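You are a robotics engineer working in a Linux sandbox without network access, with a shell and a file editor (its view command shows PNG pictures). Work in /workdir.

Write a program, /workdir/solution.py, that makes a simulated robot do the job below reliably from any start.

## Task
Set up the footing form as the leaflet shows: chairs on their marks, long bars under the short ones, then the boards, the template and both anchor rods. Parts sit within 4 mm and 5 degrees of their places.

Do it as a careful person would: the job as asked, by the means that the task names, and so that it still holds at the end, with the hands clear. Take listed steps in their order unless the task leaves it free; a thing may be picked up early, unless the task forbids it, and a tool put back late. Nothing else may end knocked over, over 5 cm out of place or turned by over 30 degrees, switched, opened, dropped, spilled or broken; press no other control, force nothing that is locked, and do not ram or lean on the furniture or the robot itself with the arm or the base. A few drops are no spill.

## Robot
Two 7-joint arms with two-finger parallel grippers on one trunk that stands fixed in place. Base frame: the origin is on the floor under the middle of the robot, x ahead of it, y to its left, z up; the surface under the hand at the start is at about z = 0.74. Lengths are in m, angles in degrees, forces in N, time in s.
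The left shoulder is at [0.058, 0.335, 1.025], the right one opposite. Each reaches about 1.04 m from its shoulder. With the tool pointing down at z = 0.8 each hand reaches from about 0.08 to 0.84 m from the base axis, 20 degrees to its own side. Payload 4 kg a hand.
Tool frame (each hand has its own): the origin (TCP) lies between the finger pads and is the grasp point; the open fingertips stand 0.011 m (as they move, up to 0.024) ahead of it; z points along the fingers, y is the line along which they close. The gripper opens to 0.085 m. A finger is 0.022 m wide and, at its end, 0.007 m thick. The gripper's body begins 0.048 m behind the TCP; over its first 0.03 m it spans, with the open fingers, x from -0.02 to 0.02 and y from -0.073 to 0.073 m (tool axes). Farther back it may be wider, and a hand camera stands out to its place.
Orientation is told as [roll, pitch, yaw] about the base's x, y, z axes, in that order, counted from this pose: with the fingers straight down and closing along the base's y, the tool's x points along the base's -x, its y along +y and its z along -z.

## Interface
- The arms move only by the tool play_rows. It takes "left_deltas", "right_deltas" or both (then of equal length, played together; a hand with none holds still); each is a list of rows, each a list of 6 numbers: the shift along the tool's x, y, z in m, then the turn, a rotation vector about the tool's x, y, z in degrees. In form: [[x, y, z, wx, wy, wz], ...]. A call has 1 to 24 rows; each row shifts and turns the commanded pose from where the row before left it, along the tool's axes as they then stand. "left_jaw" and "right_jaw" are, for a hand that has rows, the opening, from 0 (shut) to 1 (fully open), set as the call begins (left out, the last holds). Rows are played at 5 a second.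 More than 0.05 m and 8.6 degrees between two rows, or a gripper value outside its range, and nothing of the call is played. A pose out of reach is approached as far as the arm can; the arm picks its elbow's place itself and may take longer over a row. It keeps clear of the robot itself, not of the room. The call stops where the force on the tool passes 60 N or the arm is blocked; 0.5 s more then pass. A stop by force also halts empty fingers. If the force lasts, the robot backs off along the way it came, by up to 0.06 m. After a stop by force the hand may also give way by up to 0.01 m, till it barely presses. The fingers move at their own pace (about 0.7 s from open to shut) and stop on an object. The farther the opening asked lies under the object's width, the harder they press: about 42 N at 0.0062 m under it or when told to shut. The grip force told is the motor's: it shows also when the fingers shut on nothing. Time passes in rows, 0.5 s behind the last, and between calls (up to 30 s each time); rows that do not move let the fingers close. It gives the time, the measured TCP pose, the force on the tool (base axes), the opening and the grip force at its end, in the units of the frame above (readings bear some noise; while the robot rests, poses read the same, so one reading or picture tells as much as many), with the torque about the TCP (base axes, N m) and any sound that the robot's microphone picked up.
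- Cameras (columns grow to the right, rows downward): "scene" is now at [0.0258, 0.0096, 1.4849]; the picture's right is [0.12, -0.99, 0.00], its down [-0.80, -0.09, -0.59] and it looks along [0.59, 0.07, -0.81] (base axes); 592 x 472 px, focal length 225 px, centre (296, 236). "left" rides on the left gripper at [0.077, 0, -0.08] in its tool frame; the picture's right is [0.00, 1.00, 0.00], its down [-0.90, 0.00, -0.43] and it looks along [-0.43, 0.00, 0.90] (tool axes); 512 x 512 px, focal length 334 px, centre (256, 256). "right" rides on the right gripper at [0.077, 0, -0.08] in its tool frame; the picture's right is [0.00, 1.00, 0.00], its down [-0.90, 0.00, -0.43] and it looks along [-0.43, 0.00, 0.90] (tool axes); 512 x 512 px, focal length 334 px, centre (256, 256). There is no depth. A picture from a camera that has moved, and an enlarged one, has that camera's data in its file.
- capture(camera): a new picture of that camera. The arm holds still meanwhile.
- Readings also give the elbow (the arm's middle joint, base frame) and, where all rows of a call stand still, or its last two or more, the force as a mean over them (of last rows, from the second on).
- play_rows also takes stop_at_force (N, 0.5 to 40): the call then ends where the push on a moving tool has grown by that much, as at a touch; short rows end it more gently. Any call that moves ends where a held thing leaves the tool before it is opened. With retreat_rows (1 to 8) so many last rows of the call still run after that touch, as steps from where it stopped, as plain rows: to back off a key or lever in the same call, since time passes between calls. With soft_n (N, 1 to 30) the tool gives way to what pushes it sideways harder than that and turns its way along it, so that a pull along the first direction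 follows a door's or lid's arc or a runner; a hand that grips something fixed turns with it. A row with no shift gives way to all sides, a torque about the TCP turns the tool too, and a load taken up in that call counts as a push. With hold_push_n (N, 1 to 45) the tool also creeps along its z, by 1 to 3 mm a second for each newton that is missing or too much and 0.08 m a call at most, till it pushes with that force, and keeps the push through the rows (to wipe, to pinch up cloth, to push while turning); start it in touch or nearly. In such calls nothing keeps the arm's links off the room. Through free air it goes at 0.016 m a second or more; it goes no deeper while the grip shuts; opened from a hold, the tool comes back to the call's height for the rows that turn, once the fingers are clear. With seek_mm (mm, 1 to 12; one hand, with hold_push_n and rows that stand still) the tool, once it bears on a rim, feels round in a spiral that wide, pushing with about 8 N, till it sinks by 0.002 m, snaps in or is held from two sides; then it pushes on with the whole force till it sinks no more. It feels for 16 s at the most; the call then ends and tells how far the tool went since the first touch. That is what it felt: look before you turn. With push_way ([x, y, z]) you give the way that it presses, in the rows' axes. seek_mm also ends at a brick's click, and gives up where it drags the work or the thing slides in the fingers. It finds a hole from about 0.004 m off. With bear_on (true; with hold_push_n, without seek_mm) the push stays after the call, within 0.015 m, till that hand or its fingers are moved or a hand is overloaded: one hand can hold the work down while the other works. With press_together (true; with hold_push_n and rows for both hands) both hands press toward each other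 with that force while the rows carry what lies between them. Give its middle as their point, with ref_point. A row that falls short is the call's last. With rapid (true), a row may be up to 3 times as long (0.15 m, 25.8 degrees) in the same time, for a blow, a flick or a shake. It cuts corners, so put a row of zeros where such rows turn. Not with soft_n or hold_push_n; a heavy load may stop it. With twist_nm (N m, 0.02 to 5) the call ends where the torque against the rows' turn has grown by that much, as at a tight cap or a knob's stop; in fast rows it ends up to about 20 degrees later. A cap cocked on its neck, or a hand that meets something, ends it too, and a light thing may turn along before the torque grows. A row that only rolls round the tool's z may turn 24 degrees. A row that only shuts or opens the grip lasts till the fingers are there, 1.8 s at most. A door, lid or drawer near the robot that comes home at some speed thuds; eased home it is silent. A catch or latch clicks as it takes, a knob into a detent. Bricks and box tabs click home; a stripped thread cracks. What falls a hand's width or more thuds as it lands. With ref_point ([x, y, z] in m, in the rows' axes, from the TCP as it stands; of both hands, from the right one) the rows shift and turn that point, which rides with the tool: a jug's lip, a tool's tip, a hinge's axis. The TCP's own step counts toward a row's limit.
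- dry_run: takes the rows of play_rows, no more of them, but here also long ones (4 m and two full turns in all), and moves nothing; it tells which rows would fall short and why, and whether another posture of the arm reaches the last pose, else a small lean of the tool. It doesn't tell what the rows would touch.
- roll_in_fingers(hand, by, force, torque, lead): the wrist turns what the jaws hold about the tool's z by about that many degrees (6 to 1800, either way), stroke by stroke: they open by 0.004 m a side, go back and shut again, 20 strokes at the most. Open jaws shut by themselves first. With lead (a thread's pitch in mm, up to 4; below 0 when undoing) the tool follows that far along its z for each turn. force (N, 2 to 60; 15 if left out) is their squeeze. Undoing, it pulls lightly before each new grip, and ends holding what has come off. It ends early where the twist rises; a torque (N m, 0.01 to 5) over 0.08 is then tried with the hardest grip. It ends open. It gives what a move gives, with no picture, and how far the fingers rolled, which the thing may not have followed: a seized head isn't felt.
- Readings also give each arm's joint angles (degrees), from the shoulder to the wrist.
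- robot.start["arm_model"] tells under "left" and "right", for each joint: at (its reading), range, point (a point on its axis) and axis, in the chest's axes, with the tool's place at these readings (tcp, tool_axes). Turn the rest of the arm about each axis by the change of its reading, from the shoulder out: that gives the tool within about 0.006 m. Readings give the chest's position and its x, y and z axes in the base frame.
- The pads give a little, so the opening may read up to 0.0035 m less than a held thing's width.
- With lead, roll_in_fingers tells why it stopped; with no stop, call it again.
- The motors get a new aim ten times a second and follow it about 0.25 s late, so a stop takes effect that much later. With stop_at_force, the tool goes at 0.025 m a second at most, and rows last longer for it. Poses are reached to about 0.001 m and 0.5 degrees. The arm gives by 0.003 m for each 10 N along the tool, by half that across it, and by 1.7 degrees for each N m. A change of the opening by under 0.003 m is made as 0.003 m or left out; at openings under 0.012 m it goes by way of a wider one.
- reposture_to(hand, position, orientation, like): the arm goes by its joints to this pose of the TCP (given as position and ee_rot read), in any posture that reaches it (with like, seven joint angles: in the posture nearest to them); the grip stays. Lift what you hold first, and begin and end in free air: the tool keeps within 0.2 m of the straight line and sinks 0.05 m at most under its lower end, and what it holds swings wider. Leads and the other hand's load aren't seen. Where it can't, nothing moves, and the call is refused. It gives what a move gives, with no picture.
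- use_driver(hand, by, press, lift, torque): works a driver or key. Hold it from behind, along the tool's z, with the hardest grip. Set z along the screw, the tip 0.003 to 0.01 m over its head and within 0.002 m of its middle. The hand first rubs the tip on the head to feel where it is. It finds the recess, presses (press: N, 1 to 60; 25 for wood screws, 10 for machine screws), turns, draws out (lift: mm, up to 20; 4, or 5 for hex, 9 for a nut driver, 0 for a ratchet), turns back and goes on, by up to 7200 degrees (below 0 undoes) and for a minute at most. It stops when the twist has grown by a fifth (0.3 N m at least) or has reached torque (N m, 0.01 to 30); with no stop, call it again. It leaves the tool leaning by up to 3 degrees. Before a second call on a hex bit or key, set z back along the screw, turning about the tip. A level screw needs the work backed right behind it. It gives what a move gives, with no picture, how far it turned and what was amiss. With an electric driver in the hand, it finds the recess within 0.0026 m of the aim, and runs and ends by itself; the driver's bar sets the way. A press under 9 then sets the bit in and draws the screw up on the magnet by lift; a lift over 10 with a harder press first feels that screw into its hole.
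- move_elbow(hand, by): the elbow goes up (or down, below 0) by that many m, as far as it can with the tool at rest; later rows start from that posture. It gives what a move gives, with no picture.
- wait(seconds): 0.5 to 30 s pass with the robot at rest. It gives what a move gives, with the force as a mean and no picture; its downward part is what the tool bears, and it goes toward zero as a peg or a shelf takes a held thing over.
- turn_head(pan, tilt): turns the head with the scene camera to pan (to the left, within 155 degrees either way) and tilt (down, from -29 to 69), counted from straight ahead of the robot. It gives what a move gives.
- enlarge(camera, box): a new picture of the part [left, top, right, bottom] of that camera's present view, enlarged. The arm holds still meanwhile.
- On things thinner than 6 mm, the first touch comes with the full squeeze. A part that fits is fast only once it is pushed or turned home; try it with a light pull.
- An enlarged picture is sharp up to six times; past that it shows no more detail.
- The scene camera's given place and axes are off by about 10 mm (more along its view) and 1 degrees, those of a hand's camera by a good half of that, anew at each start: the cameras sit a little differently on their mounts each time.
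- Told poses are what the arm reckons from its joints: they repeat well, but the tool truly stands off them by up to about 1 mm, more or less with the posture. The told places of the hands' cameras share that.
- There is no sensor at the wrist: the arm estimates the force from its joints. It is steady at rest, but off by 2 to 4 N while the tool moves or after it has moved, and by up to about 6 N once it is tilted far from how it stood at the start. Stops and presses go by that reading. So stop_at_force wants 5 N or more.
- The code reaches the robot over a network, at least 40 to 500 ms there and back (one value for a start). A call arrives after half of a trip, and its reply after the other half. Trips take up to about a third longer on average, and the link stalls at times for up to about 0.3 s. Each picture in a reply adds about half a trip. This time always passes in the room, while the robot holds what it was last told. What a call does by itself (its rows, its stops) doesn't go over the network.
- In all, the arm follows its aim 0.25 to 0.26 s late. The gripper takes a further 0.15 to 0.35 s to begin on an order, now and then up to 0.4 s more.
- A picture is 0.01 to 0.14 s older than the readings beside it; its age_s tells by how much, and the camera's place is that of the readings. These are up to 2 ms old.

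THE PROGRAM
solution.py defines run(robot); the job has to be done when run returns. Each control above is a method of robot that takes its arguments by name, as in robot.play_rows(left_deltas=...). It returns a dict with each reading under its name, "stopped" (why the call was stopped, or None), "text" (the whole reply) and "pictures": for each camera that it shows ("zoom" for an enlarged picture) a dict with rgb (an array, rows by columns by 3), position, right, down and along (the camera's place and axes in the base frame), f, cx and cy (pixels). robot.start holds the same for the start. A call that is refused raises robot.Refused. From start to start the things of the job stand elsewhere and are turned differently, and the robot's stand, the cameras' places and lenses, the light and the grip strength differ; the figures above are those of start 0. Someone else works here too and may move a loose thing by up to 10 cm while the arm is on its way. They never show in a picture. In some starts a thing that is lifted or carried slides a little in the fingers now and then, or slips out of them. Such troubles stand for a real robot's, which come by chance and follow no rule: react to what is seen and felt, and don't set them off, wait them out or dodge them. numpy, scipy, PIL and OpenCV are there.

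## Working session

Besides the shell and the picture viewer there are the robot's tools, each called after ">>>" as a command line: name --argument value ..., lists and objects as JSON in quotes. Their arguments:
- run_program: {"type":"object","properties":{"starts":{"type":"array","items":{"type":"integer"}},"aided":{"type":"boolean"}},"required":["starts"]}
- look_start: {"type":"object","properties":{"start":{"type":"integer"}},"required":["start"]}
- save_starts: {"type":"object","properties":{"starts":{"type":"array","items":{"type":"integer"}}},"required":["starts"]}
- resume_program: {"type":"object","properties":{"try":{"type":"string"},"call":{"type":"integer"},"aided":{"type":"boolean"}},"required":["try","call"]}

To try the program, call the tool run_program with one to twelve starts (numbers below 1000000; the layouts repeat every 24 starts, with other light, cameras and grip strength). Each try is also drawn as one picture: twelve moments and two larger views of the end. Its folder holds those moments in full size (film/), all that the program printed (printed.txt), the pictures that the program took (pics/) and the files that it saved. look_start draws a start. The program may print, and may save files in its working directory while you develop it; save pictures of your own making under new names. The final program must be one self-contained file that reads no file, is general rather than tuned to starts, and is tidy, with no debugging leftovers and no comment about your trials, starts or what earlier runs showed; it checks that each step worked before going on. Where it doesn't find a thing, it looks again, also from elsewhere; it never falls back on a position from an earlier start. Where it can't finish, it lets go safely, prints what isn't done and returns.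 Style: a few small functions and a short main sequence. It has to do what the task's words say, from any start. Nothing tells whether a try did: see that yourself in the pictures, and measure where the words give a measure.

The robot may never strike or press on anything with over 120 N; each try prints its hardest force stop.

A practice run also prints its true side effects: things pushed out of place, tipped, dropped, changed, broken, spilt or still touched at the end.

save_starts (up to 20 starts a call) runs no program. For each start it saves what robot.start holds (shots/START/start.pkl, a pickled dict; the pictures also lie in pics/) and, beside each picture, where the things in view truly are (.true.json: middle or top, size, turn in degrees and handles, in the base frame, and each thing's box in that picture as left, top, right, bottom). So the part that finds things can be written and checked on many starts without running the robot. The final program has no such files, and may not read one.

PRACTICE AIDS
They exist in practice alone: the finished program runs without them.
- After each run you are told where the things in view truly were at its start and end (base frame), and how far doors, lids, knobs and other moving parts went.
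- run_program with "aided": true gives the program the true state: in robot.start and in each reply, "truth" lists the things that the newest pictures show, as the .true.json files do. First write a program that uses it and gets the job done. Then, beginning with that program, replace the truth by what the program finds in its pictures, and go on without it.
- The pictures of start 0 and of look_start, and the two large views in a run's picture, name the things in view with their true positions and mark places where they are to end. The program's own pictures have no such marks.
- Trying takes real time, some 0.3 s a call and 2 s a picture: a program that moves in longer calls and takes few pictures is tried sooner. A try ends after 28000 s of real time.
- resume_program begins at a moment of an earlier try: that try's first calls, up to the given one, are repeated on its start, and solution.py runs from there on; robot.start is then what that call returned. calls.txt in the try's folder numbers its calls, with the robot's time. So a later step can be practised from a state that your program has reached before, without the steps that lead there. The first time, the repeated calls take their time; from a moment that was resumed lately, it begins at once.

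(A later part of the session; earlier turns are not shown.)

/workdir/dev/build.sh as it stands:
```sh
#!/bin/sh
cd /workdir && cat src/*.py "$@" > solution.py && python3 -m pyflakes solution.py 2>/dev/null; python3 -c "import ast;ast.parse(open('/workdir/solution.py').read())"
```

```bash
cd /workdir && cat src/e_cell.py src/f_plan.py
```

```text
# ---------------------------------------------------------------- the cell

PARTS = {"long board": 2, "short board": 2, "template": 1, "chair": 4, "long bar": 2, "short bar": 2, "rod": 2}
SEARCH_ORDER = (["long board", "short board"], ["template"], ["chair"], ["long bar", "short bar"], ["rod"])
TILES = ((-0.76, -0.2), (-0.3, 0.3), (0.2, 0.84))
CALIBRATION_VIEWS = ((0.33, 0, 28, 0), (0.3, 95, 22, -10), (0.26, 40, 38, 25), (0.28, -45, 35, -25), (0.32, -100, 22, 10))
SKYLINE = TABLE + HIGH + PIN
SURVEY_SPOTS = ((0.55, 0.52), (0.8, 0.5), (0.84, 0.22), (0.58, 0.24))


class Cell:
    """The robot, its cameras, and what is known to stand on the bench."""

    def __init__(self, robot):
        self.robot, self.reply = robot, robot.start
        self.arms = [Arm(self, "right"), Arm(self, "left")]
        self.head, self.tint, self.wide = np.eye(4), 0.0, None
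        self.base, self.fixtures, self.parts, self.slots, self.bench = None, [], [], [], None
        self.setbacks, self.failed = 0, Counter()

    def things(self, but=None):
        return [thing for thing in [*self.fixtures, *self.parts] if thing is not but]

    def placed(self):
        return [slot.part for slot in self.slots if slot.part]

    def loose(self):
        return [part for part in self.parts if part not in self.placed()]

    def on_bench(self, points):
        """Which points lie among the places where things have stood."""
        return (points[..., :2] @ self.bench[:, :2].T + self.bench[:, 2] < 0).all(-1)

    def blockers(self):
        return [solid for arm in self.arms for solid in arm.solids()]

    def hand_picture(self, arm):
        return self.robot.capture(camera=arm.name)["pictures"][arm.name]

    def hand_view(self, arm):
        return View(self.hand_picture(arm), arm.pose @ arm.camera, self.blockers(), arm.tint)

    def scene_view(self, points):
        """An enlarged picture that holds the points."""
        pixels, size = self.wide.project(points), np.array(self.wide.rgb.shape[1::-1])
        middle, half = (pixels.min(0) + pixels.max(0)) / 2, np.maximum(np.ptp(pixels, axis=0) / 2, size / 12)
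        box = np.clip([middle - half, middle + half], 0, size).ravel()
        picture = self.robot.enlarge(camera="scene", box=[int(side) for side in box])["pictures"]["zoom"]
        return View(picture, self.head @ told_pose(picture), self.blockers(), self.tint)

    def tiles(self):
        return [self.scene_view(list(product((0.4, 1.0), span, (TABLE, TABLE + 0.06)))) for span in TILES]

    def room(self, arm, tool, floor=TABLE):
        """How far the hand and its load would be from everything."""
        points, margins = hand_points(arm.opening)
        if arm.load:
            carried = apply(arm.load.pose, arm.load.shape.skin)
            points, margins = np.vstack([points, carried]), np.r_[margins, np.zeros(len(carried))]
        points = apply(tool, points)
        return min(clearance(points, margins, self.things(), 0.04), (points[:, 2] - margins).min() - floor)

    def travel(self, arm, goal):
        """Takes the hand up, over everything that could stand on the bench, and down to the goal."""
        for other in self.arms:
            if other is not arm and goal is not arm.home:
                self.park(other)
        start = arm.pose
        floor = SKYLINE if norm((start - goal)[:2, 3]) > 0.04 else TABLE
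        for level in max(start[2, 3], goal[2, 3]) + np.arange(0, 0.3, 0.02):
            ends = [raised(pose, level - pose[2, 3]) for pose in (start, goal)]
            way = [arm.drawn_in(pose) for pose in [ends[0], *arm.between(*ends)]]
            if all(self.room(arm, pose, floor) > 0.02 for pose in way):
                break
        else:
            raise Setback("there is no free way")
        for leg in (way[:1], way[1:], [goal]):
            distance, angle = gap(arm.pose, leg[-1])
            if (distance > 0.001 or angle > DEG / 2) and not arm.move(*leg):
                raise Setback(f"the {arm.name} arm did not get there")

    def park(self, arm):
        try:
            if gap(arm.pose, arm.home)[0] > 0.02:
                self.travel(arm, arm.home)
        except Setback:
            arm.move(arm.drawn_in(raised(arm.pose, max(1.04 - arm.pose[2, 3], 0))))
        if arm.wound or gap(arm.pose, arm.home)[0] > 0.02:
            arm.reposture(arm.home)

    def go_look(self, arm, target, distance=0.32, twist=0, lean=25, aside=0):
        """Brings the camera over the target, leaning as suits the arm; tells whether it can."""
        views = [(arm.viewpoint(np.array(target), distance, twist * DEG, (lean + more) * DEG, aside * DEG), more)
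                 for more in range(-15, 40, 5)]
        for tool, _ in sorted(views, key=lambda view: arm.strain(view[0]) + abs(view[1]) / 12):
            if arm.strain(tool) < 4.5 and self.room(arm, tool, SKYLINE) > 0.02:
                self.travel(arm, tool)
                return True
        return False

    def calibrate_hand(self, arm, around):
        """Measures the camera's mount; gives the casting board's pose by that arm's readings."""
        shots = [(self.hand_picture(arm), arm.pose, self.blockers())
                 for view in CALIBRATION_VIEWS if self.go_look(arm, around, *view)]
        fingertips = sight_fingertips([shot[0] for shot in shots])
        views = [View(picture, tool @ fingertips[0].pose, blockers) for picture, tool, blockers in shots]
        arm.tint, sightings = bench_tint(views), []
        for view in views:
            view.tint = arm.tint
            sightings += [(view, board) for board in sight_casting_board(view, area_around(around, 0.24))]
        if len(sightings) < 2:
            raise Setback(f"the {arm.name} camera does not show the casting board")
        arm.camera, pose = solve_mount(sightings, fingertips)
        return pose

    def calibrate(self):
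        """Sets all three cameras right by the casting board."""
        self.reply = self.robot.turn_head(pan=(0, 15, -15)[self.setbacks % 3], tilt=50)
        for arm in self.arms:
            arm.reposture(arm.home)
        picture = self.robot.capture(camera="scene")["pictures"]["scene"]
        self.head, self.wide = np.eye(4), View(picture, told_pose(picture))
        tiles = self.tiles()
        self.tint = bench_tint(tiles)
        for view in tiles:
            view.tint = self.tint
        seen = [board for view in (tiles[1], tiles[0], tiles[2]) for board in sight_casting_board(view, BENCH)]
        if not seen:
            raise Setback("the casting board is not in view")
        seen, self.fixtures = seen[0].pose, find_leaflet(tiles[1])
        poses = [self.calibrate_hand(arm, (*seen[:2, 3], TABLE + PLATE)) for arm in self.arms]
        pose = flat(*(poses[0] + poses[1])[:2, 3] / 2, TABLE + PLATE, yaw_of(poses[0]))
        for arm, own in zip(self.arms, poses):
            arm.offset = frame(pose[:3, 3] - own[:3, 3])
        self.head = pose @ flat(0, 0, 0, np.pi * (pose[:3, 0] @ seen[:3, 0] < 0)) @ inv(seen)
        self.base = Thing("casting board", pose)

    def overview(self):
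        """Pictures of the whole bench from the head and from both hands, from other sides each time."""
        views, twist = [], (0, 50, -50, 25, -25)[self.setbacks % 5]
        for arm in self.arms[::-1]:
            spots = [(x, arm.side * y) for x, y in SURVEY_SPOTS] + [self.base.at[:2] + (0.17, 0)] * (arm.side < 0)
            spots += [self.base.at[:2]] * bool(self.setbacks)
            views += [self.hand_view(arm) for spot in spots if self.go_look(arm, (*spot, TABLE), twist=twist)]
            self.park(arm)
        return self.tiles() + views

    def take_stock(self, views):
        """Keeps the things that are still where they were, and finds the others."""
        placed, self.fixtures = self.placed(), [self.base, *find_leaflet(views[1])] + self.fixtures[2:]
        for thing in self.things()[2:]:
            fit = settle(thing, views, self.things(but=thing), seated=thing in placed)
            if fit.share > 0.55 and fit.count > 40:
                thing.adopt(fit)
            elif thing not in placed or fit.count > 80 and fit.share < 0.4:
                self.forget(thing)
        for kind in ("rod block", "bar rest"):
            if all(fixture.kind != kind for fixture in self.fixtures):
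                self.fixtures += detect([kind], views, self.things(), 1)
        for kinds in SEARCH_ORDER:
            kinds = [kind for kind in kinds if self.missing(kind)]
            supports = (TABLE, TABLE + PLATE) if self.setbacks or "long bar" in kinds or "short bar" in kinds else (TABLE,)
            for thing in detect(kinds, views, self.things(), sum(map(self.missing, kinds)), supports):
                self.parts += [thing] * bool(self.missing(thing.kind))
        if self.bench is None:
            self.bench = ConvexHull(np.vstack([thing.corners[:, :2] for thing in self.things()])).equations

    def forget(self, thing):
        self.parts = [part for part in self.parts if part is not thing]
        self.fixtures = [fixture for fixture in self.fixtures if fixture is not thing]
        for slot in self.slots:
            slot.part = None if slot.part is thing else slot.part

    def missing(self, kind):
        return PARTS[kind] - sum(part.kind == kind for part in self.parts)


# ---------------------------------------------------------------- planning grips

Grip = namedtuple("Grip", "tool width cost")
Stance = namedtuple("Stance", "cost part tool opening")
Plan = namedtuple("Plan", "cost arm grip pick place")
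ROUND = ("long bar", "short bar", "rod")
PAD = np.array([(x, 0, z) for x in np.linspace(-0.011, 0.011, 12) for z in np.linspace(-0.037, 0, 20)])


def pad_at(pitch, heading, width):
    """A tool pose that leans toward its camera's side, and points all over its pad."""
    tool = tool_pose((0, 0, 0), heading, pitch * DEG * np.array([np.cos(heading), np.sin(heading)]))
    return tool, apply(tool, PAD + (0, 0, fingertip_reach(width)))


def pinch(x, top, depth, pitch, width, cost=0.0, heading=0.0):
    """A grip across the part about x, with the pads that deep under the height top."""
    tool, pad = pad_at(pitch, heading, width)
    lowest = pad[:, 2].min()
    shift = (x - pad[pad[:, 2] <= lowest + depth, 0].mean(), 0, top - depth - lowest)
    return Grip(frame(shift) @ tool, width, cost + ((pitch - 15) / 35) ** 2)


def stub_grip(pitch):
    """A rod by the thread over its nut, with the fingers leaning toward the tip."""
    tool, pad = pad_at(pitch, np.pi, BAR)
    corner = pad[pad[:, 0].argmin()]
    shift = (NUT_TOP + 0.0025 - corner[0], 0, max(-corner[2], -0.0155 - pad[:, 2].min()))
    return Grip(frame(shift) @ tool, BAR, ((pitch - 50) / 12) ** 2)


@lru_cache(None)
def grips(kind):
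    """The ways to hold a part, as tool poses in its frame; the fingers close along its y."""
    pitches = (-15, 0, 15, 25, 35, 45, 55, 65)
    if kind == "chair":
        ways = [pinch(0, 0.05, 0.03, pitch, 0.027) for pitch in (-65, -55, -45, -30, *pitches)]
    elif kind == "rod":
        ways = [stub_grip(pitch) for pitch in (42, 48, 54, 60)]
        ways += [pinch(x, 0, depth, pitch, BAR, cost + abs(x) / 0.02, heading) for x, (depth, cost), pitch, heading
                 in product((-0.02, -0.032, -0.045), ((0.008, 1), (0.0046, 2)), pitches[:-2], (0, np.pi))]
    elif kind in ROUND:
        ways = [pinch(x, 0, depth, pitch, BAR, cost + (x / 0.02) ** 2) for x, (depth, cost), pitch
                in product((0, -0.015, 0.015, -0.035, 0.035), ((0.009, 0), (0.0046, 1)), pitches)]
    elif kind == "template":
        ways = [pinch(x, THICK, 0.016, pitch, 0.038, (x / 0.03) ** 2)
                for x, pitch in product((0, -0.03, 0.03, -0.06, 0.06), pitches)]
    else:
        ways = [pinch(x, HIGH, depth, pitch, THICK, cost + (x / 0.03) ** 2) for x, (depth, cost), pitch
                in product((0, -0.025, 0.025, -0.05, 0.05), ((0.028, 0), (0.019, 1)), pitches)]
    part = Thing(kind, np.eye(4))
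    return [grip for grip in ways
            if part.distance(apply(grip.tool, hand_points(round(grip.width + 0.004, 3))[0]), 0.01).min() > 0.0012]


def likenesses(kind, pose):
    """The poses in which the part looks the same."""
    turns = {"chair": 4, "rod": 1}.get(kind, 2)
    return [pose @ flat(0, 0, 0, 2 * np.pi * turn / turns) for turn in range(turns)]


def ways_to_take(kind, pose):
    """Poses, each with a cost, in which the hand may take the part to be."""
    if kind not in ROUND:
        rolls = [(0, 0)]
    elif pose[2, 0] > 0.7:
        rolls = [(roll, 0) for roll in range(0, 360, 12)]
    else:
        rolls = [(roll, (roll / 12) ** 2) for roll in (0, -10, 10, -20, 20, -30, 30)]
    return [(same @ frame(turn=(roll * DEG, 0, 0)), cost) for same in likenesses(kind, pose) for roll, cost in rolls]


def ways_to_pick(part):
    """A round part may also be taken askew, so that the closing fingers swing it round."""
    ways, middle = ways_to_take(part.kind, part.pose), frame(part.middle)
    skews = (-60, -45, -30, -15, 15, 30, 45, 60) if part.kind in ROUND and part.pose[2, 0] < 0.7 else ()
    return ways + [(middle @ flat(0, 0, 0, skew * DEG) @ inv(middle) @ pose, cost + 8 + abs(skew) / 5)
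                   for pose, cost in ways if cost < 1 for skew in skews]


def ways_to_place(kind, pose):
    """A board may also be set down leaning on one lower edge, from where it rocks upright."""
    tilts = {"short board": (2, 4, 6, 8), "long board": (1, 2, 3)}.get(kind, ())
    edges = [(frame((0, -sign * THICK / 2, 0)), sign * tilt) for tilt in tilts for sign in (-1, 1)]
    return ways_to_take(kind, pose) + [(same @ edge @ frame(turn=(tilt * DEG, 0, 0)) @ inv(edge), 6 + 2 * abs(tilt))
                                       for same in likenesses(kind, pose) for edge, tilt in edges]


def stance(grip, part, pose, others):
    """The cost of the tightness around the hand at a part, and the best opening for it."""
    tool, best = pose @ grip.tool, (np.inf, 0)
    skewed = abs(pose[:3, 0] @ part.pose[:3, 0]) < 0.98 and part.kind in ROUND
    if skewed and clearance(apply(pose, part.shape.skin), 0, others, 0.004) < 0.003:
        return best
    for margin in (0.018, 0.026, 0.034) if skewed else (0.004, 0.006, 0.009):
        opening = round(min(grip.width + 2 * margin, FULL_OPEN), 3)
        points, margins = hand_points(round(grip.width, 3), opening)
        if (points @ tool[2, :3] - margins).min() + tool[2, 3] < TABLE + 0.0012:
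            break
        room = clearance(apply(tool, points), margins, others, 0.007)
        if room < 0.0012:
            break
        points, margins = hand_points(opening)
        room = clearance(apply(tool, points), margins, [part], room)
        if room > 0.0012:
            best = min(best, (((0.007 - room) / 0.002) ** 2, opening))
    return best


def strains(arm, grip, ways):
    tools = np.array([pose for pose, _ in ways]) @ grip.tool
    return np.maximum(arm.strain(tools), arm.strain(raised(tools, 0.03))) + [cost for _, cost in ways]


def best_stance(grip, ways, costs, others, part_at):
    best = Stance(np.inf, None, None, 0)
    for i in np.argsort(costs)[:24]:
        if costs[i] < best.cost:
            pose = ways[i][0]
            tightness, opening = stance(grip, part_at(pose), pose, others)
            if costs[i] + tightness < best.cost:
                best = Stance(costs[i] + tightness, pose, pose @ grip.tool, opening)
    return best


def plans(arms, part, goals, here, there, wanted=5):
    """The best few ways to move the part, among the things here, to a goal among the things there."""
    picks, options, found = ways_to_pick(part), [], []
    for arm, grip in product(arms, grips(part.kind)):
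        costs = strains(arm, grip, picks), strains(arm, grip, goals)
        options.append((grip.cost + costs[0].min() + costs[1].min(), arm, grip, costs))
    for least, arm, grip, costs in sorted(options, key=lambda option: option[0]):
        if least > 45 or len(found) >= wanted and least > found[wanted - 1].cost:
            break
        pick = best_stance(grip, picks, costs[0], here, lambda pose: part)
        place = best_stance(grip, goals, costs[1], there, part.moved) if pick.cost < np.inf else pick
        if place.cost < np.inf:
            found.append(Plan(grip.cost + pick.cost + place.cost, arm, grip, pick, place))
            found.sort(key=lambda plan: plan.cost)
    return found[:wanted]


def resting_pose(kind):
    return PATTERNS[kind].poses[0]


def spare_places(cell, part, goals, later):
    """Free poses on the bench, each with the cost of taking the part from there to its goals."""
    others = cell.things(but=part) + later
    spots = [(x, y) for x in np.arange(0.46, 0.82, 0.04) for y in np.arange(-0.62, 0.7, 0.04)]
    places = []
    for yaw in np.arange(0, 360 // len(likenesses(part.kind, part.pose)), 22.5) * DEG:
        poses = np.array([flat(x, y, TABLE, yaw) @ resting_pose(part.kind) for x, y in spots])
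        points = np.array([apply(pose, part.shape.core) for pose in poses])
        room = np.min([thing.distance(points.reshape(-1, 3), 0.06).reshape(len(poses), -1).min(1) for thing in others], 0)
        costs = np.min([arm.strain(poses @ same @ grip.tool) + grip.cost + strains(arm, grip, goals).min()
                        for arm in cell.arms for grip in grips(part.kind)[:8 if part.kind != "rod" else 4]
                        for same in likenesses(part.kind, np.eye(4))], 0)
        costs += (0.06 - room) / 0.005 + norm(poses[:, :3, 3] - part.at, axis=1) / 0.3
        costs[(room < 0.02) | ~cell.on_bench(points).all(1)] = np.inf
        for i in np.argsort(costs)[:4]:
            onward = plans(cell.arms, part.moved(poses[i]), goals, others, others, 1) if costs[i] < np.inf else []
            if onward:
                cost = onward[0].cost + (0.06 - room[i]) / 0.01
                places += [(pose, cost + more) for pose, more in ways_to_take(part.kind, poses[i])]
                break
    return places
```

```bash
cd /workdir && cat src/g_work.py
```

```text
# ---------------------------------------------------------------- moving a part

FIRM_IN_HAND = (0.0007, 0.0005, 0.0007, 0.005, 0.005, 0.005)
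SLID_IN_HAND = (0.006, 0.001, 0.006, 0.015, 0.1, 0.015)
SLIDES = [frame((x, 0, z), (0, turn, 0)) for x, z, turn
          in sorted(product((0, -0.012, 0.012), (0, 0.01), (0, -0.2, 0.2)), key=np.count_nonzero)]
UNSEATED = (0.005, 0.005, 0.004, 0.04, 0.04, 0.06)
SHIFTS = [frame((x, y, 0)) for x, y in ((0, 0), (0.01, 0), (-0.01, 0), (0, 0.01), (0, -0.01))]
SQUEEZE = {"chair": 0.004}


def nearest_likeness(part, pose):
    return max(likenesses(part.kind, pose), key=lambda same: same[:3, 0] @ part.pose[:3, 0])


def misfit(part, pose):
    """How far the part's middle is from where the pose would have it, and by what angle it is turned."""
    same = part.moved(nearest_likeness(part, pose))
    axes = (part.pose[:3, 0], same.pose[:3, 0])
    angle = np.arcsin(min(norm(np.cross(*axes)), 1)) if part.kind in ROUND else gap(part.pose, same.pose)[1]
    return norm(part.middle - same.middle), angle


def apart(a, b):
    return b.distance(apply(a.pose, a.shape.core)).min()


def choose_plan(cell, part, goals, arms):
    """The best plan that the arm says it can follow; grips that have failed come last."""
    others = cell.things(but=part)
    for plan in sorted(plans(arms, part, goals, others, others),
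                       key=lambda plan: plan.cost + 4 * cell.failed[plan.arm, id(plan.grip)]):
        tools = [plan.arm.drawn_in(raised(stance.tool, lift))
                 for stance in (plan.pick, plan.place) for lift in (0.1, 0, 0.1)]
        if plan.arm.can_follow(tools):
            return plan
    raise Setback(f"there is no way to move the {part.kind}")


def hover(cell, arm, tool, least, floor=TABLE):
    """The pose over the tool's, by the least height or more, in which the hand is well clear."""
    poses = [arm.drawn_in(raised(tool, height)) for height in np.arange(least, 0.25, 0.01)]
    return next((pose for pose in poses if cell.room(arm, pose, floor) > 0.022), poses[-1])


def look_closely(cell, arm, part):
    """Measures the part and its loose neighbours from where the hand is."""
    view = cell.hand_view(arm)
    for thing in [part, *[other for other in cell.loose() if other is not part and apart(part, other) < 0.12]]:
        fit = settle(thing, [view], cell.things(but=thing))
        if fit.share > 0.6 and fit.count > 40:
            thing.pose = fit.pose
        elif thing is part or fit.count > 80 and fit.share < 0.35:
            raise Setback(f"the {thing.kind} is not where it was")


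def check_grip(arm):
    if not -0.005 < arm.read("opening") - arm.width < 0.003:
        raise Setback(f"the fingers do not hold the {arm.load.kind}")


def approach(cell, part, goals):
    """Brings a hand over the part and looks at it; gives the plan that fits what it saw."""
    for arm in cell.arms:
        if arm.wound:
            cell.park(arm)
    plan = choose_plan(cell, part, goals, cell.arms)
    arm = plan.arm
    for _ in range(4):
        cell.travel(arm, hover(cell, arm, plan.pick.tool, 0.06, SKYLINE - 0.015))
        look_closely(cell, arm, part)
        before, plan = plan.pick.tool, choose_plan(cell, part, goals, [arm])
        distance, angle = gap(before, plan.pick.tool)
        if distance < 0.03 and angle < 20 * DEG:
            break
    return plan


def pick_up(cell, part, plan):
    arm, tool = plan.arm, plan.pick.tool
    arm.set_jaws(plan.pick.opening)
    over = hover(cell, arm, tool, 0.03)
    cell.travel(arm, over)
    if not arm.move(tool, step=0.005, stop_at_force=8) and gap(arm.pose, tool)[0] > 0.003:
        arm.move(over, step=0.015)
        raise Setback(f"the fingers met something on the way to the {part.kind}")
    arm.set_jaws(plan.grip.width - SQUEEZE.get(part.kind, 0.008))
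    cell.forget(part)
    arm.load, arm.width = part.moved(inv(arm.pose) @ plan.pick.part), plan.grip.width
    check_grip(arm)
    lifted = hover(cell, arm, arm.pose, 0.03)
    if not (arm.move(raised(arm.pose, 0.012), step=0.004) and arm.move(lifted, step=0.02)):
        raise Setback(f"the {part.kind} did not come up")


def views_of(cell, arm, part):
    around = part.middle + 0.08 * np.vstack([np.eye(3), -np.eye(3)])
    return [cell.hand_view(arm), cell.scene_view(np.vstack([part.corners, around]))]


def remeasure(part, views, others, anchors, pivot, tight, wide, jumps):
    """The part fitted close to where it is thought to be, unless a place further off fits clearly better."""
    best = near = refine(part, views, others, tight, anchors, pivot, (0.003, 0.0015))
    for jump in jumps:
        if best.share > (0.8 if jump is jumps[0] else 0.7):
            break
        guess = part.moved(pivot @ jump @ inv(pivot) @ part.pose)
        fit = refine(guess, views, others, wide, anchors, pivot, (0.008, 0.004, 0.0015))
        if fit.share > max(best.share, near.share + 0.1):
            best = fit
    return best


def track(cell, arm):
    """Measures where the part in the fingers is among the things around it."""
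    check_grip(arm)
    part = arm.load.moved(arm.pose @ arm.load.pose)
    anchors = [thing for thing in [cell.base, *cell.placed()] if apart(part, thing) < 0.12]
    part = remeasure(part, views_of(cell, arm, part), cell.things(), anchors, arm.pose @ frame((0, 0, 0.015)),
                     FIRM_IN_HAND, SLID_IN_HAND, SLIDES)
    if part.share < 0.5:
        raise Setback(f"the {part.kind} does not show in the fingers")
    arm.load.pose = inv(arm.pose) @ part.pose


def tool_for(arm, pose):
    """The tool's pose that brings the load to that pose; a round one need not roll for it."""
    roll = 0
    if arm.load.kind in ROUND:
        turn = inv(pose) @ arm.pose @ arm.load.pose
        roll = np.arctan2(turn[2, 1] - turn[1, 2], turn[1, 1] + turn[2, 2])
    return pose @ frame(turn=(roll, 0, 0)) @ inv(arm.load.pose)


def free_height(cell, kind, pose):
    """How far over its goal a part is clear of everything, also when it is a little off."""
    skin = apply(pose, SHAPES[kind].skin)
    return next(height for height in np.arange(0.01, 0.3, 0.002)
                if all(clearance(skin + (x, y, height), 0, cell.things(), 0.005) > 0.004
                       for x, y in product(both(0.004), repeat=2)))


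def line_up(cell, arm, pose):
    """Brings the load to the pose by looking and correcting, till a look changes little."""
    for _ in range(4):
        before = arm.load.corners
        track(cell, arm)
        if not arm.move(arm.drawn_in(tool_for(arm, pose)), step=0.01):
            raise Setback("the hand was stopped while lining up")
        if norm(arm.load.corners - before, axis=1).max() < 0.002:
            return


def sway_down(arm, tool, top, radius):
    """Lowers the hand a little from that height over the tool's pose, circling so that chamfers lead in."""
    sways = [(radius * min(3 * np.sin(np.pi * t), 1) * np.exp(6j * np.pi * t), t) for t in np.arange(1, 25) / 24]
    return arm.move(*[frame((sway.real, sway.imag, top - 0.007 * t)) @ tool for sway, t in sways], stop_at_force=25)


def lower(cell, arm, goal, radius):
    """Lowers the load to its goal; tells whether it came to bear there and not before."""
    tool, kind = tool_for(arm, goal), arm.load.kind

    def height():
        return arm.pose[2, 3] - tool[2, 3]

    if kind == "short board":
        inside = frame(0.002 * unit(np.r_[cell.base.at[:2] - goal[:2, 3], 0])) @ tool
        if arm.move(arm.drawn_in(raised(inside, height())), raised(inside, 0.005), step=0.004, stop_at_force=8):
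            arm.move(raised(tool, 0.004))
    if kind == "long board" and arm.move(raised(tool, NOTCH_DEPTH + 0.002), step=0.005, stop_at_force=10):
        sway_down(arm, tool, NOTCH_DEPTH + 0.001, radius)
    for force in (8, 15):
        arm.move(raised(tool, -0.0015), step=0.003, stop_at_force=force)
        check_grip(arm)
        if height() < 0.004:
            return True
        if force < 15:
            sway_down(arm, tool, height() + 0.0015, radius)
    return height() < 0.007


def insert(cell, plan):
    """Carries the load to its place in the form and lets go of it once it sits."""
    arm, goal, kind = plan.arm, plan.place.part, plan.arm.load.kind
    height = free_height(cell, kind, goal)
    cell.travel(arm, hover(cell, arm, goal @ inv(arm.load.pose), height + 0.01))
    for radius in (0.0015, 0.002, 0.0025):
        line_up(cell, arm, raised(goal, height))
        if lower(cell, arm, goal, radius):
            return let_go(cell, arm, plan.place.opening)
        arm.move(arm.drawn_in(raised(tool_for(arm, goal), height)), step=0.01)
    raise Setback(f"the {kind} does not go down")


def lay_down(cell, arm, place):
    """Carries the load to a free place on the bench and lets go of it once it bears."""
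    cell.travel(arm, hover(cell, arm, place.tool, 0.03))
    check_grip(arm)
    arm.move(raised(place.tool, -0.0005), step=0.004, stop_at_force=7)
    part = let_go(cell, arm, place.opening)
    part.pose = on_the_bench(part.moved(place.part))
    return part


def let_go(cell, arm, opening):
    """Opens the fingers and lifts them clear; gives the part as it was left."""
    part, arm.load = arm.load.moved(arm.pose @ arm.load.pose), None
    arm.set_jaws(opening)
    cell.parts.append(part)
    arm.move(hover(cell, arm, arm.pose, 0.05), step=0.015)
    arm.set_jaws(FULL_OPEN)
    return part


def inspect(cell, arm, part, expected):
    """Measures a part that has just been set down, and checks the placed ones around it."""
    cell.go_look(arm, part.middle, 0.26)
    part.pose = expected
    views = views_of(cell, arm, part)
    for thing in [part, *cell.placed()]:
        fit = remeasure(thing, views, cell.things(but=thing), [cell.base], frame(thing.middle), SEATED, UNSEATED,
                        SHIFTS if thing is part else [])
        if fit.share > 0.55 and fit.count > 40:
            thing.adopt(fit)
        elif thing is part or fit.count > 80 and fit.share < 0.35:
            raise Setback(f"the {thing.kind} is not where it was put")


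# ---------------------------------------------------------------- the form

class Slot:
    """A place in the form, with the slots that it rests on and the part that fills it."""

    def __init__(self, kind, pose, tolerance, supports=()):
        self.kind, self.pose, self.tolerance, self.supports = kind, pose, tolerance, supports
        self.part, self.tries = None, 0

    def holds(self, part, distance=0.004, angle=5 * DEG):
        return part.kind == self.kind and all(np.less(misfit(part, self.pose), (distance, angle)))

    def goal(self):
        """The pose, moved along with the parts that it rests on."""
        if not self.supports:
            return self.pose
        back = inv(self.pose)
        along = np.array([apply(back, support.pose[:3, 3])[0] for support in self.supports])
        shifts = []
        for x, support in zip(along, self.supports):
            moved = support.part.pose @ inv(nearest_likeness(support.part, support.pose))
            shifts.append(apply(back @ moved @ self.pose, (x, 0, 0)) - (x, 0, 0))
        yaw = (shifts[1][1] - shifts[0][1]) / (along[1] - along[0]) if len(shifts) > 1 else 0
        shift = self.pose[:3, :3] @ (np.mean(shifts, 0) * (not self.kind.endswith("bar"), 1, 1))
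        return frame((*shift[:2], 0)) @ self.pose @ flat(0, 0, 0, yaw)


def form_slots(base):
    """The places of all parts in the leaflet's order; of like parts the farthest comes first."""
    def slots(kind, tolerance, poses, under=()):
        made = [Slot(kind, base @ pose, tolerance) for pose in poses]
        for slot in made:
            slot.supports = [other for other in under if crosses(slot, other)]
        return sorted(made, key=lambda slot: -slot.pose[0, 3])

    def crosses(*pair):
        a, b = (Thing(slot.kind, inv(base) @ slot.pose).corners[:, :2] for slot in pair)
        return (a.min(0) < b.max(0)).all() and (b.min(0) < a.max(0)).all()

    across, upright = np.pi / 2, (0, -np.pi / 2, 0)
    chairs = slots("chair", 0.0022, [flat(x, y, 0) for x in both(MARK_X) for y in both(MARK_Y)])
    long_bars = slots("long bar", 0.0028, [flat(0, y, SEAT + BAR / 2) for y in both(MARK_Y)], chairs)
    short_bars = slots("short bar", 0.0028, [flat(x, 0, SEAT + 1.5 * BAR, across) for x in both(MARK_X)], chairs)
    short_boards = slots("short board", 0.002, [flat(x, 0, 0, across) for x in both(WALL_X)])
    long_boards = slots("long board", 0.0028, [flat(0, y, 0) for y in both(WALL_Y)], short_boards)
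    template = slots("template", 0.003, [flat(0, 0, HIGH)], short_boards)
    rods = slots("rod", 0.0035, [frame((x, 0, HIGH + THICK), upright) for x in both(ROD_HOLE)], template)
    return chairs + long_bars + short_bars + short_boards + long_boards + template + rods


def goals_of(cell, kind):
    return [way for slot in cell.slots if slot.kind == kind for way in ways_to_place(kind, slot.pose)]


def cost_of(cell, part, goals, later=()):
    others = [*cell.things(but=part), *later]
    return min((plan.cost for plan in plans(cell.arms, part, goals, others, others, 1)), default=np.inf)


def move_part(cell, part, goals, put):
    """Takes the part and puts it down that way; a grip that fails is remembered."""
    plan = approach(cell, part, goals)
    cell.failed[plan.arm, id(plan.grip)] += 1
    pick_up(cell, part, plan)
    part = put(plan)
    cell.failed[plan.arm, id(plan.grip)] -= 1
    return plan.arm, part


def set_aside(cell, part, later=()):
    """Lays the part where it can be taken to its place in the form from."""
    places = spare_places(cell, part, goals_of(cell, part.kind), list(later))
    if not places:
        raise Setback(f"there is no free place for the {part.kind}")
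    return move_part(cell, part, places, lambda plan: lay_down(cell, plan.arm, plan.place))[1]


def fill(cell, slot):
    """Puts a part in the slot and checks that it sits there."""
    goal, goals = Thing(slot.kind, slot.goal()), ways_to_place(slot.kind, slot.goal())
    parts = [part for part in cell.loose() if part.kind == slot.kind]
    if not parts:
        raise Setback(f"no {slot.kind} is to be seen")
    costs = {part: cost_of(cell, part, goals) for part in [part for part in parts if apart(part, goal) < 0.01] or parts}
    part = min(costs, key=costs.get)
    for other in cell.loose():
        if other is not part and apart(other, goal) < 0.015:
            set_aside(cell, other)
    if costs[part] == np.inf:
        part = set_aside(cell, part)
    slot.tries += 1
    arm, part = move_part(cell, part, goals, lambda plan: insert(cell, plan))
    inspect(cell, arm, part, goal.pose)
    if slot.holds(part, min(slot.tolerance + 0.0005 * (slot.tries - 1), 0.0037), 4 * DEG):
        slot.part = part


def clear_rods(cell):
    """Moves rods that the finished form would keep the hand from."""
    form = [Thing(slot.kind, slot.pose) for slot in cell.slots if slot.kind != "rod" and not slot.part]
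    for rod in [part for part in cell.loose() if part.kind == "rod"]:
        if cost_of(cell, rod, goals_of(cell, "rod"), form) > 14:
            set_aside(cell, rod, form)


def empty_hand(cell, arm):
    """Puts down what the hand still holds, and parks it."""
    if arm.load and arm.read("opening") - arm.width < -0.005:
        arm.load = None
    if arm.load:
        part, grip = arm.load.moved(arm.pose @ arm.load.pose), Grip(inv(arm.load.pose), arm.width, 0)
        places = spare_places(cell, part, goals_of(cell, part.kind), [])
        place = best_stance(grip, places, strains(arm, grip, places), cell.things(), part.moved)
        lay_down(cell, arm, place)
    cell.park(arm)
    arm.set_jaws(FULL_OPEN)


def look_round(cell):
    """Finds out how things stand."""
    if not cell.base:
        cell.calibrate()
        cell.slots = form_slots(cell.base.pose)
    for arm in cell.arms:
        empty_hand(cell, arm)
    cell.take_stock(cell.overview())
    for slot in cell.slots:
        slot.part = next((part for part in cell.parts if slot.holds(part, 0.005, 6 * DEG)), None)


def build(cell):
    look_round(cell)
    for slot in cell.slots:
        if slot.kind == "short board" and not slot.part:
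            clear_rods(cell)
        while not slot.part:
            if slot.tries > 5:
                raise Setback(f"the {slot.kind} does not sit")
            fill(cell, slot)
    for arm in cell.arms:
        cell.park(arm)


def run(robot):
    cell = Cell(robot)
    while cell.setbacks < 4:
        try:
            return build(cell)
        except (Setback, robot.Refused) as setback:
            print("Looking again:", setback)
            cell.setbacks += 1
```

```bash
cd /workdir && cat dev/common.py dev/tail.py dev/collect2.py dev/load.py dev/stock.py dev/t7.py dev/t8.py dev/t11.py; nproc; ls runs stock
```

```text
NAMES={'bar chair':'chair','long rebar':'long bar','short rebar':'short bar','short form board':'short board','long form board':'long board','anchor template':'template','anchor rod':'rod','footing leaflet':'leaflet'}
def err(t,T):
    c=t.middle; m=[x for x in T if NAMES.get(x['name'],x['name'])==t.kind]
    if not m: return f'{t.kind} {np.round(c,3)} y{yaw_of(t.pose)/DEG:.0f} s{t.share:.2f}'
    x=min(m,key=lambda x:norm(c-x['centre'])); per=90 if t.kind=='chair' else 180
    dy=(yaw_of(t.pose)/DEG-x['yaw']-(90 if t.kind=='rod' else 0)+per/2)%per-per/2
    return f"{t.kind} {np.round((c-x['centre'])*1000,1)} dy{dy:.1f} s{t.share:.2f}/{t.count}"
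def overlay(v,things,s=2,others=()):
    im=cv2.resize(v.rgb[...,::-1].astype(np.uint8),None,fx=s,fy=s,interpolation=cv2.INTER_CUBIC)
    for t in things:
        sm=t.shape.samples(apply(inv(t.pose),v.eye))
        if not len(sm): continue
        P=apply(t.pose,sm[:,:3]); P=P[v.sees(P,[*things,*others])]
        for p in v.project(P): cv2.circle(im,tuple((((p+.5)*s-.5)*16).astype(int)),6*s,(0,255,0),-1,cv2.LINE_AA,4)
    return im
def pack(v): return dict(rgb=v.rgb.astype(np.uint8),f=v.focal,cx=v.centre[0]+.5,cy=v.centre[1]+.5,pose=v.pose,tint=v.tint,blockers=[(b.kind,b.pose,b.shape.boxes,b.shape.cylinders) for b in v.blockers])
def show_plan(p):
    def st(s):
        h,l=heading_and_lean(s.tool); return f"c{s.cost:.1f} lean{norm(l)/DEG:.0f} tw{p.arm.twist(s.tool)/DEG:.0f} L{norm(p.arm.span(s.tool)):.3f} o{s.opening*1000:.0f}"
    return f"{p.arm.name[0]} {p.cost:.1f} g{np.round(p.grip.tool[[0,2],3]*1000)} [{st(p.pick)}] [{st(p.place)}]"

# ---- dev instrumentation
import pickle, time, traceback
LOG=open('log.txt','w'); TRUTH={}; CELL=[]; NPIC=[0]; PICS=True; NCALL=[0]
def log(*a):
    print(f"[{CELL[0].reply.get('time',0):.0f}s c{NCALL[0]}]" if CELL else '',*a,file=LOG,flush=True)
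def save(tag,views,things,others=()):
    if not PICS: return
    ims=[cv2.resize(im,(int(im.shape[1]*640/im.shape[0]),640),interpolation=cv2.INTER_AREA) for im in (overlay(v,things,2,others) for v in views)]
    NPIC[0]+=1; cv2.imwrite(f'o{NPIC[0]:03d}_{tag}.jpg',np.hstack(ims))
def hook(owner,name,after=None,before=None):
    f=owner[name] if isinstance(owner,dict) else getattr(owner,name)
    def g(*a,**k):
        if before: before(*a,**k)
        try: r=f(*a,**k)
        except Setback as e:
            if not getattr(e,'told',0):
                log('SETBACK in',name,e,[terr(x) for x in FITS[:1]+FITS[-1:]],f'#{NPIC[0]+1}'); e.told=1
                if LAST and FITS: save('setback',LAST,FITS[:1])
            raise
        if after: after(r,*a,**k)
        return r
    if isinstance(owner,dict): owner[name]=g
    else: setattr(owner,name,g)
G=globals(); LAST=[]; FITS=[]
def terr(t): return err(t,TRUTH['now']) if TRUTH.get('now') else f'{t.kind} {np.round(t.middle,4)} s{t.share:.2f}/{t.count}'
hook(G,'refine',lambda r,thing,views,*a,**k:(LAST.__setitem__(slice(None),views),FITS.append(r)))
REM=[]; pk=lambda L:[(t.kind,t.pose) for t in L]
def packed(views):
    d=[pack(v) for v in views]
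    for x in d: x['rgb']=cv2.imencode('.png',x['rgb'])[1]
    return d
def after_rem(r,part,views,others,anchors,pivot,*a):
    REM.append(r)
    if len(REM)==1 and PICS: pickle.dump((packed(views),pk([part]),pk(others),pk(anchors),pivot,TRUTH.get('now')),open(f'm{NPIC[0]+1:03d}.pkl','wb'))
hook(G,'remeasure',after_rem)
def clear(*a): FITS.clear(); REM.clear()
hook(G,'choose_plan',lambda r,c,part,goals,arms:len(arms)==1 and log(' plan',part.kind,part.at.round(3),show_plan(r)))
hook(G,'look_closely',lambda r,c,arm,part:(save('look',LAST,c.loose(),c.things()),log('  look',terr(FITS[0]),' '.join(f'{f.share:.2f}/{f.count}' for f in FITS[1:]),f'#{NPIC[0]}')),clear)
def after_track(r,c,arm):
    r=REM[0]; d=arm.load.pose@inv(HELD[0]); save('track',LAST,[r,c.base,*c.placed()],c.things())
    log('  track',terr(r),'fits',len(FITS),'inhand',np.round((d@frame((0,0,.015)))[:3,3]*1000-(0,0,15),1),np.round(turn_of(d)/DEG,1),'open',arm.read('opening'),f'#{NPIC[0]}')
hook(G,'track',after_track,clear)
hook(G,'inspect',lambda r,c,arm,part,exp:(save('inspect',LAST,[part,c.base,*c.placed()],c.things()),log('  inspect',terr(REM[0]),'off',np.round((inv(exp)@part.pose)[:3,3]*1000,1),np.round(turn_of(inv(exp)@part.pose)/DEG,1),'others',' '.join(f'{f.share*100:.0f}' for f in REM[1:]),f'#{NPIC[0]}')),clear)
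def dump(c):
    idx=lambda t:next((i for i,p in enumerate(c.parts) if p is t),None)
    pickle.dump(dict(start=START,head=c.head,tint=c.tint,wide=packed([c.wide])[0],fix=pk(c.fixtures),parts=pk(c.parts),slots=[idx(s.part) for s in c.slots],bench=c.bench,setbacks=c.setbacks,
        arms=[(a.offset,a.camera,a.tint,a.aim) for a in c.arms],reply={k:v for k,v in c.reply.items() if k!='pictures'}),open(f's{NCALL[0]}.pkl','wb'))
hook(G,'fill',lambda r,c,slot:slot.part or log('NOT FILLED',slot.kind),lambda c,slot:(dump(c),log('FILL',slot.kind,slot.pose[:3,3].round(3))))
hook(G,'set_aside',None,lambda c,part,*a:log('ASIDE',part.kind))
hook(G,'let_go',None,lambda c,arm,o:log('  let go at',np.round((arm.pose@arm.load.pose)[:3,3],4),'F',arm.read('force')))
hook(G,'lower',lambda r,c,arm,goal,f:r or log('  NOT DOWN',np.round((arm.pose-tool_for(arm,goal))[:3,3]*1000,1),arm.read('force')))
HELD=[0]
for n in ('insert','lay_down','approach','build'): hook(G,n)
hook(G,'pick_up',lambda r,c,part,plan:HELD.__setitem__(0,plan.arm.load.pose))
def after_play(r,arm,rows,aim,**k):
    rep=arm.cell.reply
    if not r: log('   play failed',arm.name,str(rep['stopped'])[:150],np.round(gap(aim,arm.told()),4),arm.read('joint angles'),arm.read('force'))
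    snd=[l[:150] for l in rep['text'].split('\n') if 'sound' in l or 'thud' in l or 'heard' in l]
    if snd: log('   SOUND',snd)
hook(Arm,'play',after_play)
hook(Arm,'can_follow',lambda r,arm,goals:r or log('   dry run refuses',arm.name))
hook(Cell,'__init__',lambda r,c,robot:CELL.append(c))
def before_stock(c,views):
    T=list(TRUTH.get('all',{}).values())
    pickle.dump((packed(views),T,START,c.base.pose,pk(c.fixtures),pk(c.parts),c.setbacks),open(f'data{c.setbacks}.pkl','wb'))
hook(Cell,'take_stock',lambda r,c,views:log('stock',len(c.parts),len(c.fixtures),[k for k in PARTS if c.missing(k)],' '.join(f'{t.share*100:.0f}' for t in c.parts)),before_stock)
hook(Cell,'overview',None,lambda c:TRUTH.pop('all',0))
_run=run
def resume(robot,path):
    global START
    d=pickle.load(open(path,'rb')); START=d['start']; real=robot
    class R:
        start=START
        def __getattr__(s,n): return getattr(real,n)
    mk=lambda L:[Thing(k,p) for k,p in L]
    init=Cell.__init__
    def new(c,robot):
        init(c,robot); c.reply=d['reply']; c.head,c.tint,c.bench,c.setbacks=d['head'],d['tint'],d['bench'],d['setbacks']
        w=d['wide']; w['rgb']=cv2.imdecode(w['rgb'],1); c.wide=View(w,w['pose']); c.fixtures,c.parts=mk(d['fix']),mk(d['parts']); c.base=c.fixtures[0]
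        c.slots=form_slots(c.base.pose)
        for s,i in zip(c.slots,d['slots']): s.part=None if i is None else c.parts[i]
        for a,x in zip(c.arms,d['arms']): a.offset,a.camera,a.tint,a.aim=x
    Cell.__init__=new
    saved=G['look_round']
    def once(c): G['look_round']=saved
    G['look_round']=once
    NCALL[0]=int(path.split('/s')[-1][:-4])
    return R()
def run(robot):
    global START
    START={k:v for k,v in robot.start.items() if k!='pictures'}
    def seen(r,**k):
        NCALL[0]+=1
        if 'pictures' in r and r['pictures'] and r.get('truth'):
            TRUTH['now']=TRUTH.get('last',[])+r['truth']; TRUTH['last']=r['truth']
            for t in r['truth']: TRUTH.setdefault('all',{})[(t['name'],round(t['centre'][0],2),round(t['centre'][1],2))]=t
    for n in ('capture','enlarge','play_rows','dry_run','reposture_to','turn_head'): hook(robot,n,seen)
    if RESUME: robot=resume(robot,RESUME)
    t0=time.time()
    try: _run(robot)
    except Exception as e:
        log(traceback.format_exc()); print('EXC',repr(e))
    c=CELL[0]; m=f'filled {sum(bool(s.part) for s in c.slots)} setbacks {c.setbacks} real {time.time()-t0:.0f}s cpu {time.process_time():.0f}s'; print(m); log(m)
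RESUME=None

def build(cell):
    cell.calibrate()
    cell.slots=form_slots(cell.base.pose)
    before_stock(cell,cell.overview())
    print([np.round(a.read('joint angles')).astype(int).tolist() for a in cell.arms])
import pickle,sys,glob,time
sys.path.insert(0,'/workdir/dev')
from mont import mont
for f in sorted(glob.glob('/workdir/src/*.py')): exec(compile(open(f).read(),f,'exec'))
exec(open('/workdir/dev/common.py').read())
def unpack(d):
    bl=[]
    if d['rgb'].ndim<3: d['rgb']=cv2.imdecode(d['rgb'],1)
    for k,p,b,cy in d['blockers']:
        sh=Shape(); sh.boxes=b; sh.cylinders=[x[:3] for x in cy]; bl.append(Thing(k,p,sh))
    return View(d,d['pose'],bl,d['tint'])
def load(path):
    import os
    if os.path.isdir(path): path+='/data.pkl' if os.path.exists(path+'/data.pkl') else '/data0.pkl'
    V,T,S,B,*more=pickle.load(open(path,'rb'))
    c=Cell(type('R',(),{'start':S})()); c.base=Thing('casting board',B); c.slots=form_slots(B)
    if more:
        c.fixtures,c.parts=[[Thing(k,p) for k,p in L] for L in more[:2]]; c.setbacks=more[2]
        for slot in c.slots: slot.part=next((p for p in c.parts if slot.holds(p)),None)
    return c,[unpack(d) for d in V],T
def loadm(path):
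    d,part,others,anchors,pivot,T=pickle.load(open(path,'rb'))
    mk=lambda L:[Thing(k,p) for k,p in L]
    return [unpack(x) for x in d],mk(part)[0],mk(others),mk(anchors),pivot,T
def stock(n):
    S,F,P,B=pickle.load(open(f'/workdir/stock/{n}.pkl','rb')); c=Cell(type('R',(),{'start':S})())
    c.fixtures,c.parts=[[Thing(k,p) for k,p in L] for L in (F,P)]; c.base=c.fixtures[0]; c.slots=form_slots(c.base.pose); c.bench=B
    return c
# caches the stock of each survey
exec(open('dev/load.py').read())
import os
os.makedirs('stock',exist_ok=True)
for path in sys.argv[1:]:
    c,vs,T=load(path); t0=time.time(); c.take_stock(vs); print(path,f'{time.time()-t0:.0f}s',f'min share {min(t.share for t in c.parts):.2f}')
    for t in c.parts:
        e=min([norm(t.middle[:2]-x['centre'][:2]) for x in T if NAMES.get(x['name'])==t.kind] or [0])
        if e>0.004 or t.share<0.7: print('  ?',err(t,T))
    if len(c.parts)<15 or len(c.fixtures)<4: print('  MISSING',[k for k in PARTS if c.missing(k)],[f.kind for f in c.fixtures]); continue
    pk=lambda L:[(t.kind,t.pose) for t in L]
    pickle.dump((c.robot.start,pk(c.fixtures),pk(c.parts),c.bench),open(f"stock/{int(path.split('start')[1].split('/')[0])%24}.pkl",'wb'))
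exec(open('dev/load.py').read())
def set_aside(c,part,later=()):
    t0=time.time(); o=c.things(but=part)
    pl=spare_places(c,part,goals_of(c,part.kind),list(later)); P=plans(c.arms,part,pl,o,o) if pl else []
    print('   STAGE',part.kind,part.at.round(2),len(pl),show_plan(P[0]) if P else 'NONE',f'{time.time()-t0:.1f}s')
    if P: part.pose=on_the_bench(part.moved(P[0].place.part))
for path in sys.argv[1:]:
    c,vs,T=load(path); t0=time.time(); c.take_stock(vs); print(path,f'{time.time()-t0:.0f}s')
    for t in c.parts:
        e=min([norm(t.middle[:2]-x['centre'][:2]) for x in T if NAMES.get(x['name'])==t.kind] or [0])
        if e>0.003 or t.share<0.7: print('  ?',err(t,T))
    if len(c.parts)<15 or len(c.fixtures)<4: print('  MISSING',[k for k in PARTS if c.missing(k)],[f.kind for f in c.fixtures]); continue
    t1=time.time()
    for slot in c.slots:
        if slot.part: continue
        if slot is c.slots[8]: clear_rods(c)
        t0=time.time(); goals=ways_to_place(slot.kind,slot.goal())
        part=min((p for p in c.loose() if p.kind==slot.kind),key=lambda p:cost_of(c,p,goals)); o=c.things(but=part); P=plans(c.arms,part,goals,o,o)
        if not P: set_aside(c,part); P=plans(c.arms,part,goals,o,o)
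        if not P or P[0].cost>5: print('  ',slot.kind,show_plan(P[0]) if P else None,f'h{free_height(c,slot.kind,slot.pose):.3f} {time.time()-t0:.1f}s')
        part.pose=slot.pose; slot.part=part
    print(f'  plan {time.time()-t1:.0f}s')
exec(open('dev/load.py').read())
c,vs,T=load(sys.argv[1]); kinds=sys.argv[2].split(',')
c.take_stock(vs); others=[t for t in c.things() if t.kind not in kinds]
for k in kinds:
  for sup in (TABLE,TABLE+PLATE)[:1+('bar' in k)]:
    for p in PATTERNS[k].places(vs,others,BENCH,sup):
        gs=chair_guesses(p,vs,others) if k=='chair' else [p@r for r in PATTERNS[k].poses]
        for g in gs:
            f=settle(Thing(k,g),vs,others); print(np.round(p[:3,3],3),err(f,T),round(cover(k,[f.pose],vs,others)[0],2))
if len(sys.argv)>3:
    P=np.array([*eval(sys.argv[3]),0.75]); ims=[]
    for v in vs:
        p=v.project(P)
        if v.shows(p,10):
            im=overlay(v,c.things(),3); cu=cv2.resize(cue(v,PATTERNS[kinds[0]].material)*255,None,fx=3,fy=3); x,y=(p*3).astype(int); h=int(3*0.09*v.focal/norm(v.eye-P))
            sl=np.s_[max(y-h,0):y+h,max(x-h,0):x+h]; ims+=[im[sl],np.uint8(cu[sl])[...,None].repeat(3,2)]
    mont(ims[:12],'pics/t8.png',4,330)
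exec(open('dev/load.py').read())
import re
def cases(runs):
    for r in runs:
        for l in open(r+'/log.txt'):
            m=re.search(r'(track|inspect) .*#(\d+)',l)
            if m and 'SETBACK' not in l: yield r,m[1],int(m[2]),loadm(f'{r}/m{int(m[2]):03d}.pkl')
def truth_of(t,T):
    m=[x for x in T if NAMES.get(x['name'],x['name'])==t.kind]
    return min(m,key=lambda x:norm(t.middle-x['centre'])) if m else None
if __name__=='__main__':
  C=[c for c in cases(sys.argv[1:]) if c[1]=='track']
  res={}
  for _ in [0]:
    for r,k,n,(vs,part,others,anchors,pivot,T) in C:
        x=truth_of(part,T)
        if x is None: continue
        start=part.moved(frame(x['centre']-part.middle)@part.pose)
        row=res.setdefault((r[-2:],n,part.kind),[])
        for V in (vs[:1],vs):
            f=refine(start,V,others,SLID_IN_HAND,anchors,pivot,(0.004,0.0015))
            e=apply(frame(turn=turn_of(inv(part.pose))),f.middle-x['centre'])*1000
            row.append((*e,f.share))
  A=np.array(list(res.values()))
  for kind in PARTS:
    sel=[k[2]==kind for k in res]
    print(kind,sum(sel)); 
    for j in range(A.shape[1]): print('   ',('one','two')[j%2],np.round(np.sqrt((A[sel,j,:3]**2).mean(0)),1),np.round(A[sel,j].mean(0),2))
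2
runs:
002_start1
004_start0
005_start0
006_start0
007_start0
008_start10
008_start13
008_start14
008_start3
008_start6
008_start9
009_start24
009_start38
010_start24
011_start24
011_start30
012_start24
012_start25
013_start50
013_start51
013_start52
013_start53
013_start55
013_start56
013_start57
013_start58
013_start59
013_start60

stock:
0.pkl
1.pkl
10.pkl
11.pkl
12.pkl
14.pkl
2.pkl
3.pkl
4.pkl
5.pkl
6.pkl
7.pkl
8.pkl
9.pkl
```

```bash
cd /workdir && dev/build.sh dev/common.py dev/tail.py dev/collect2.py
```

```text
(no output)
```

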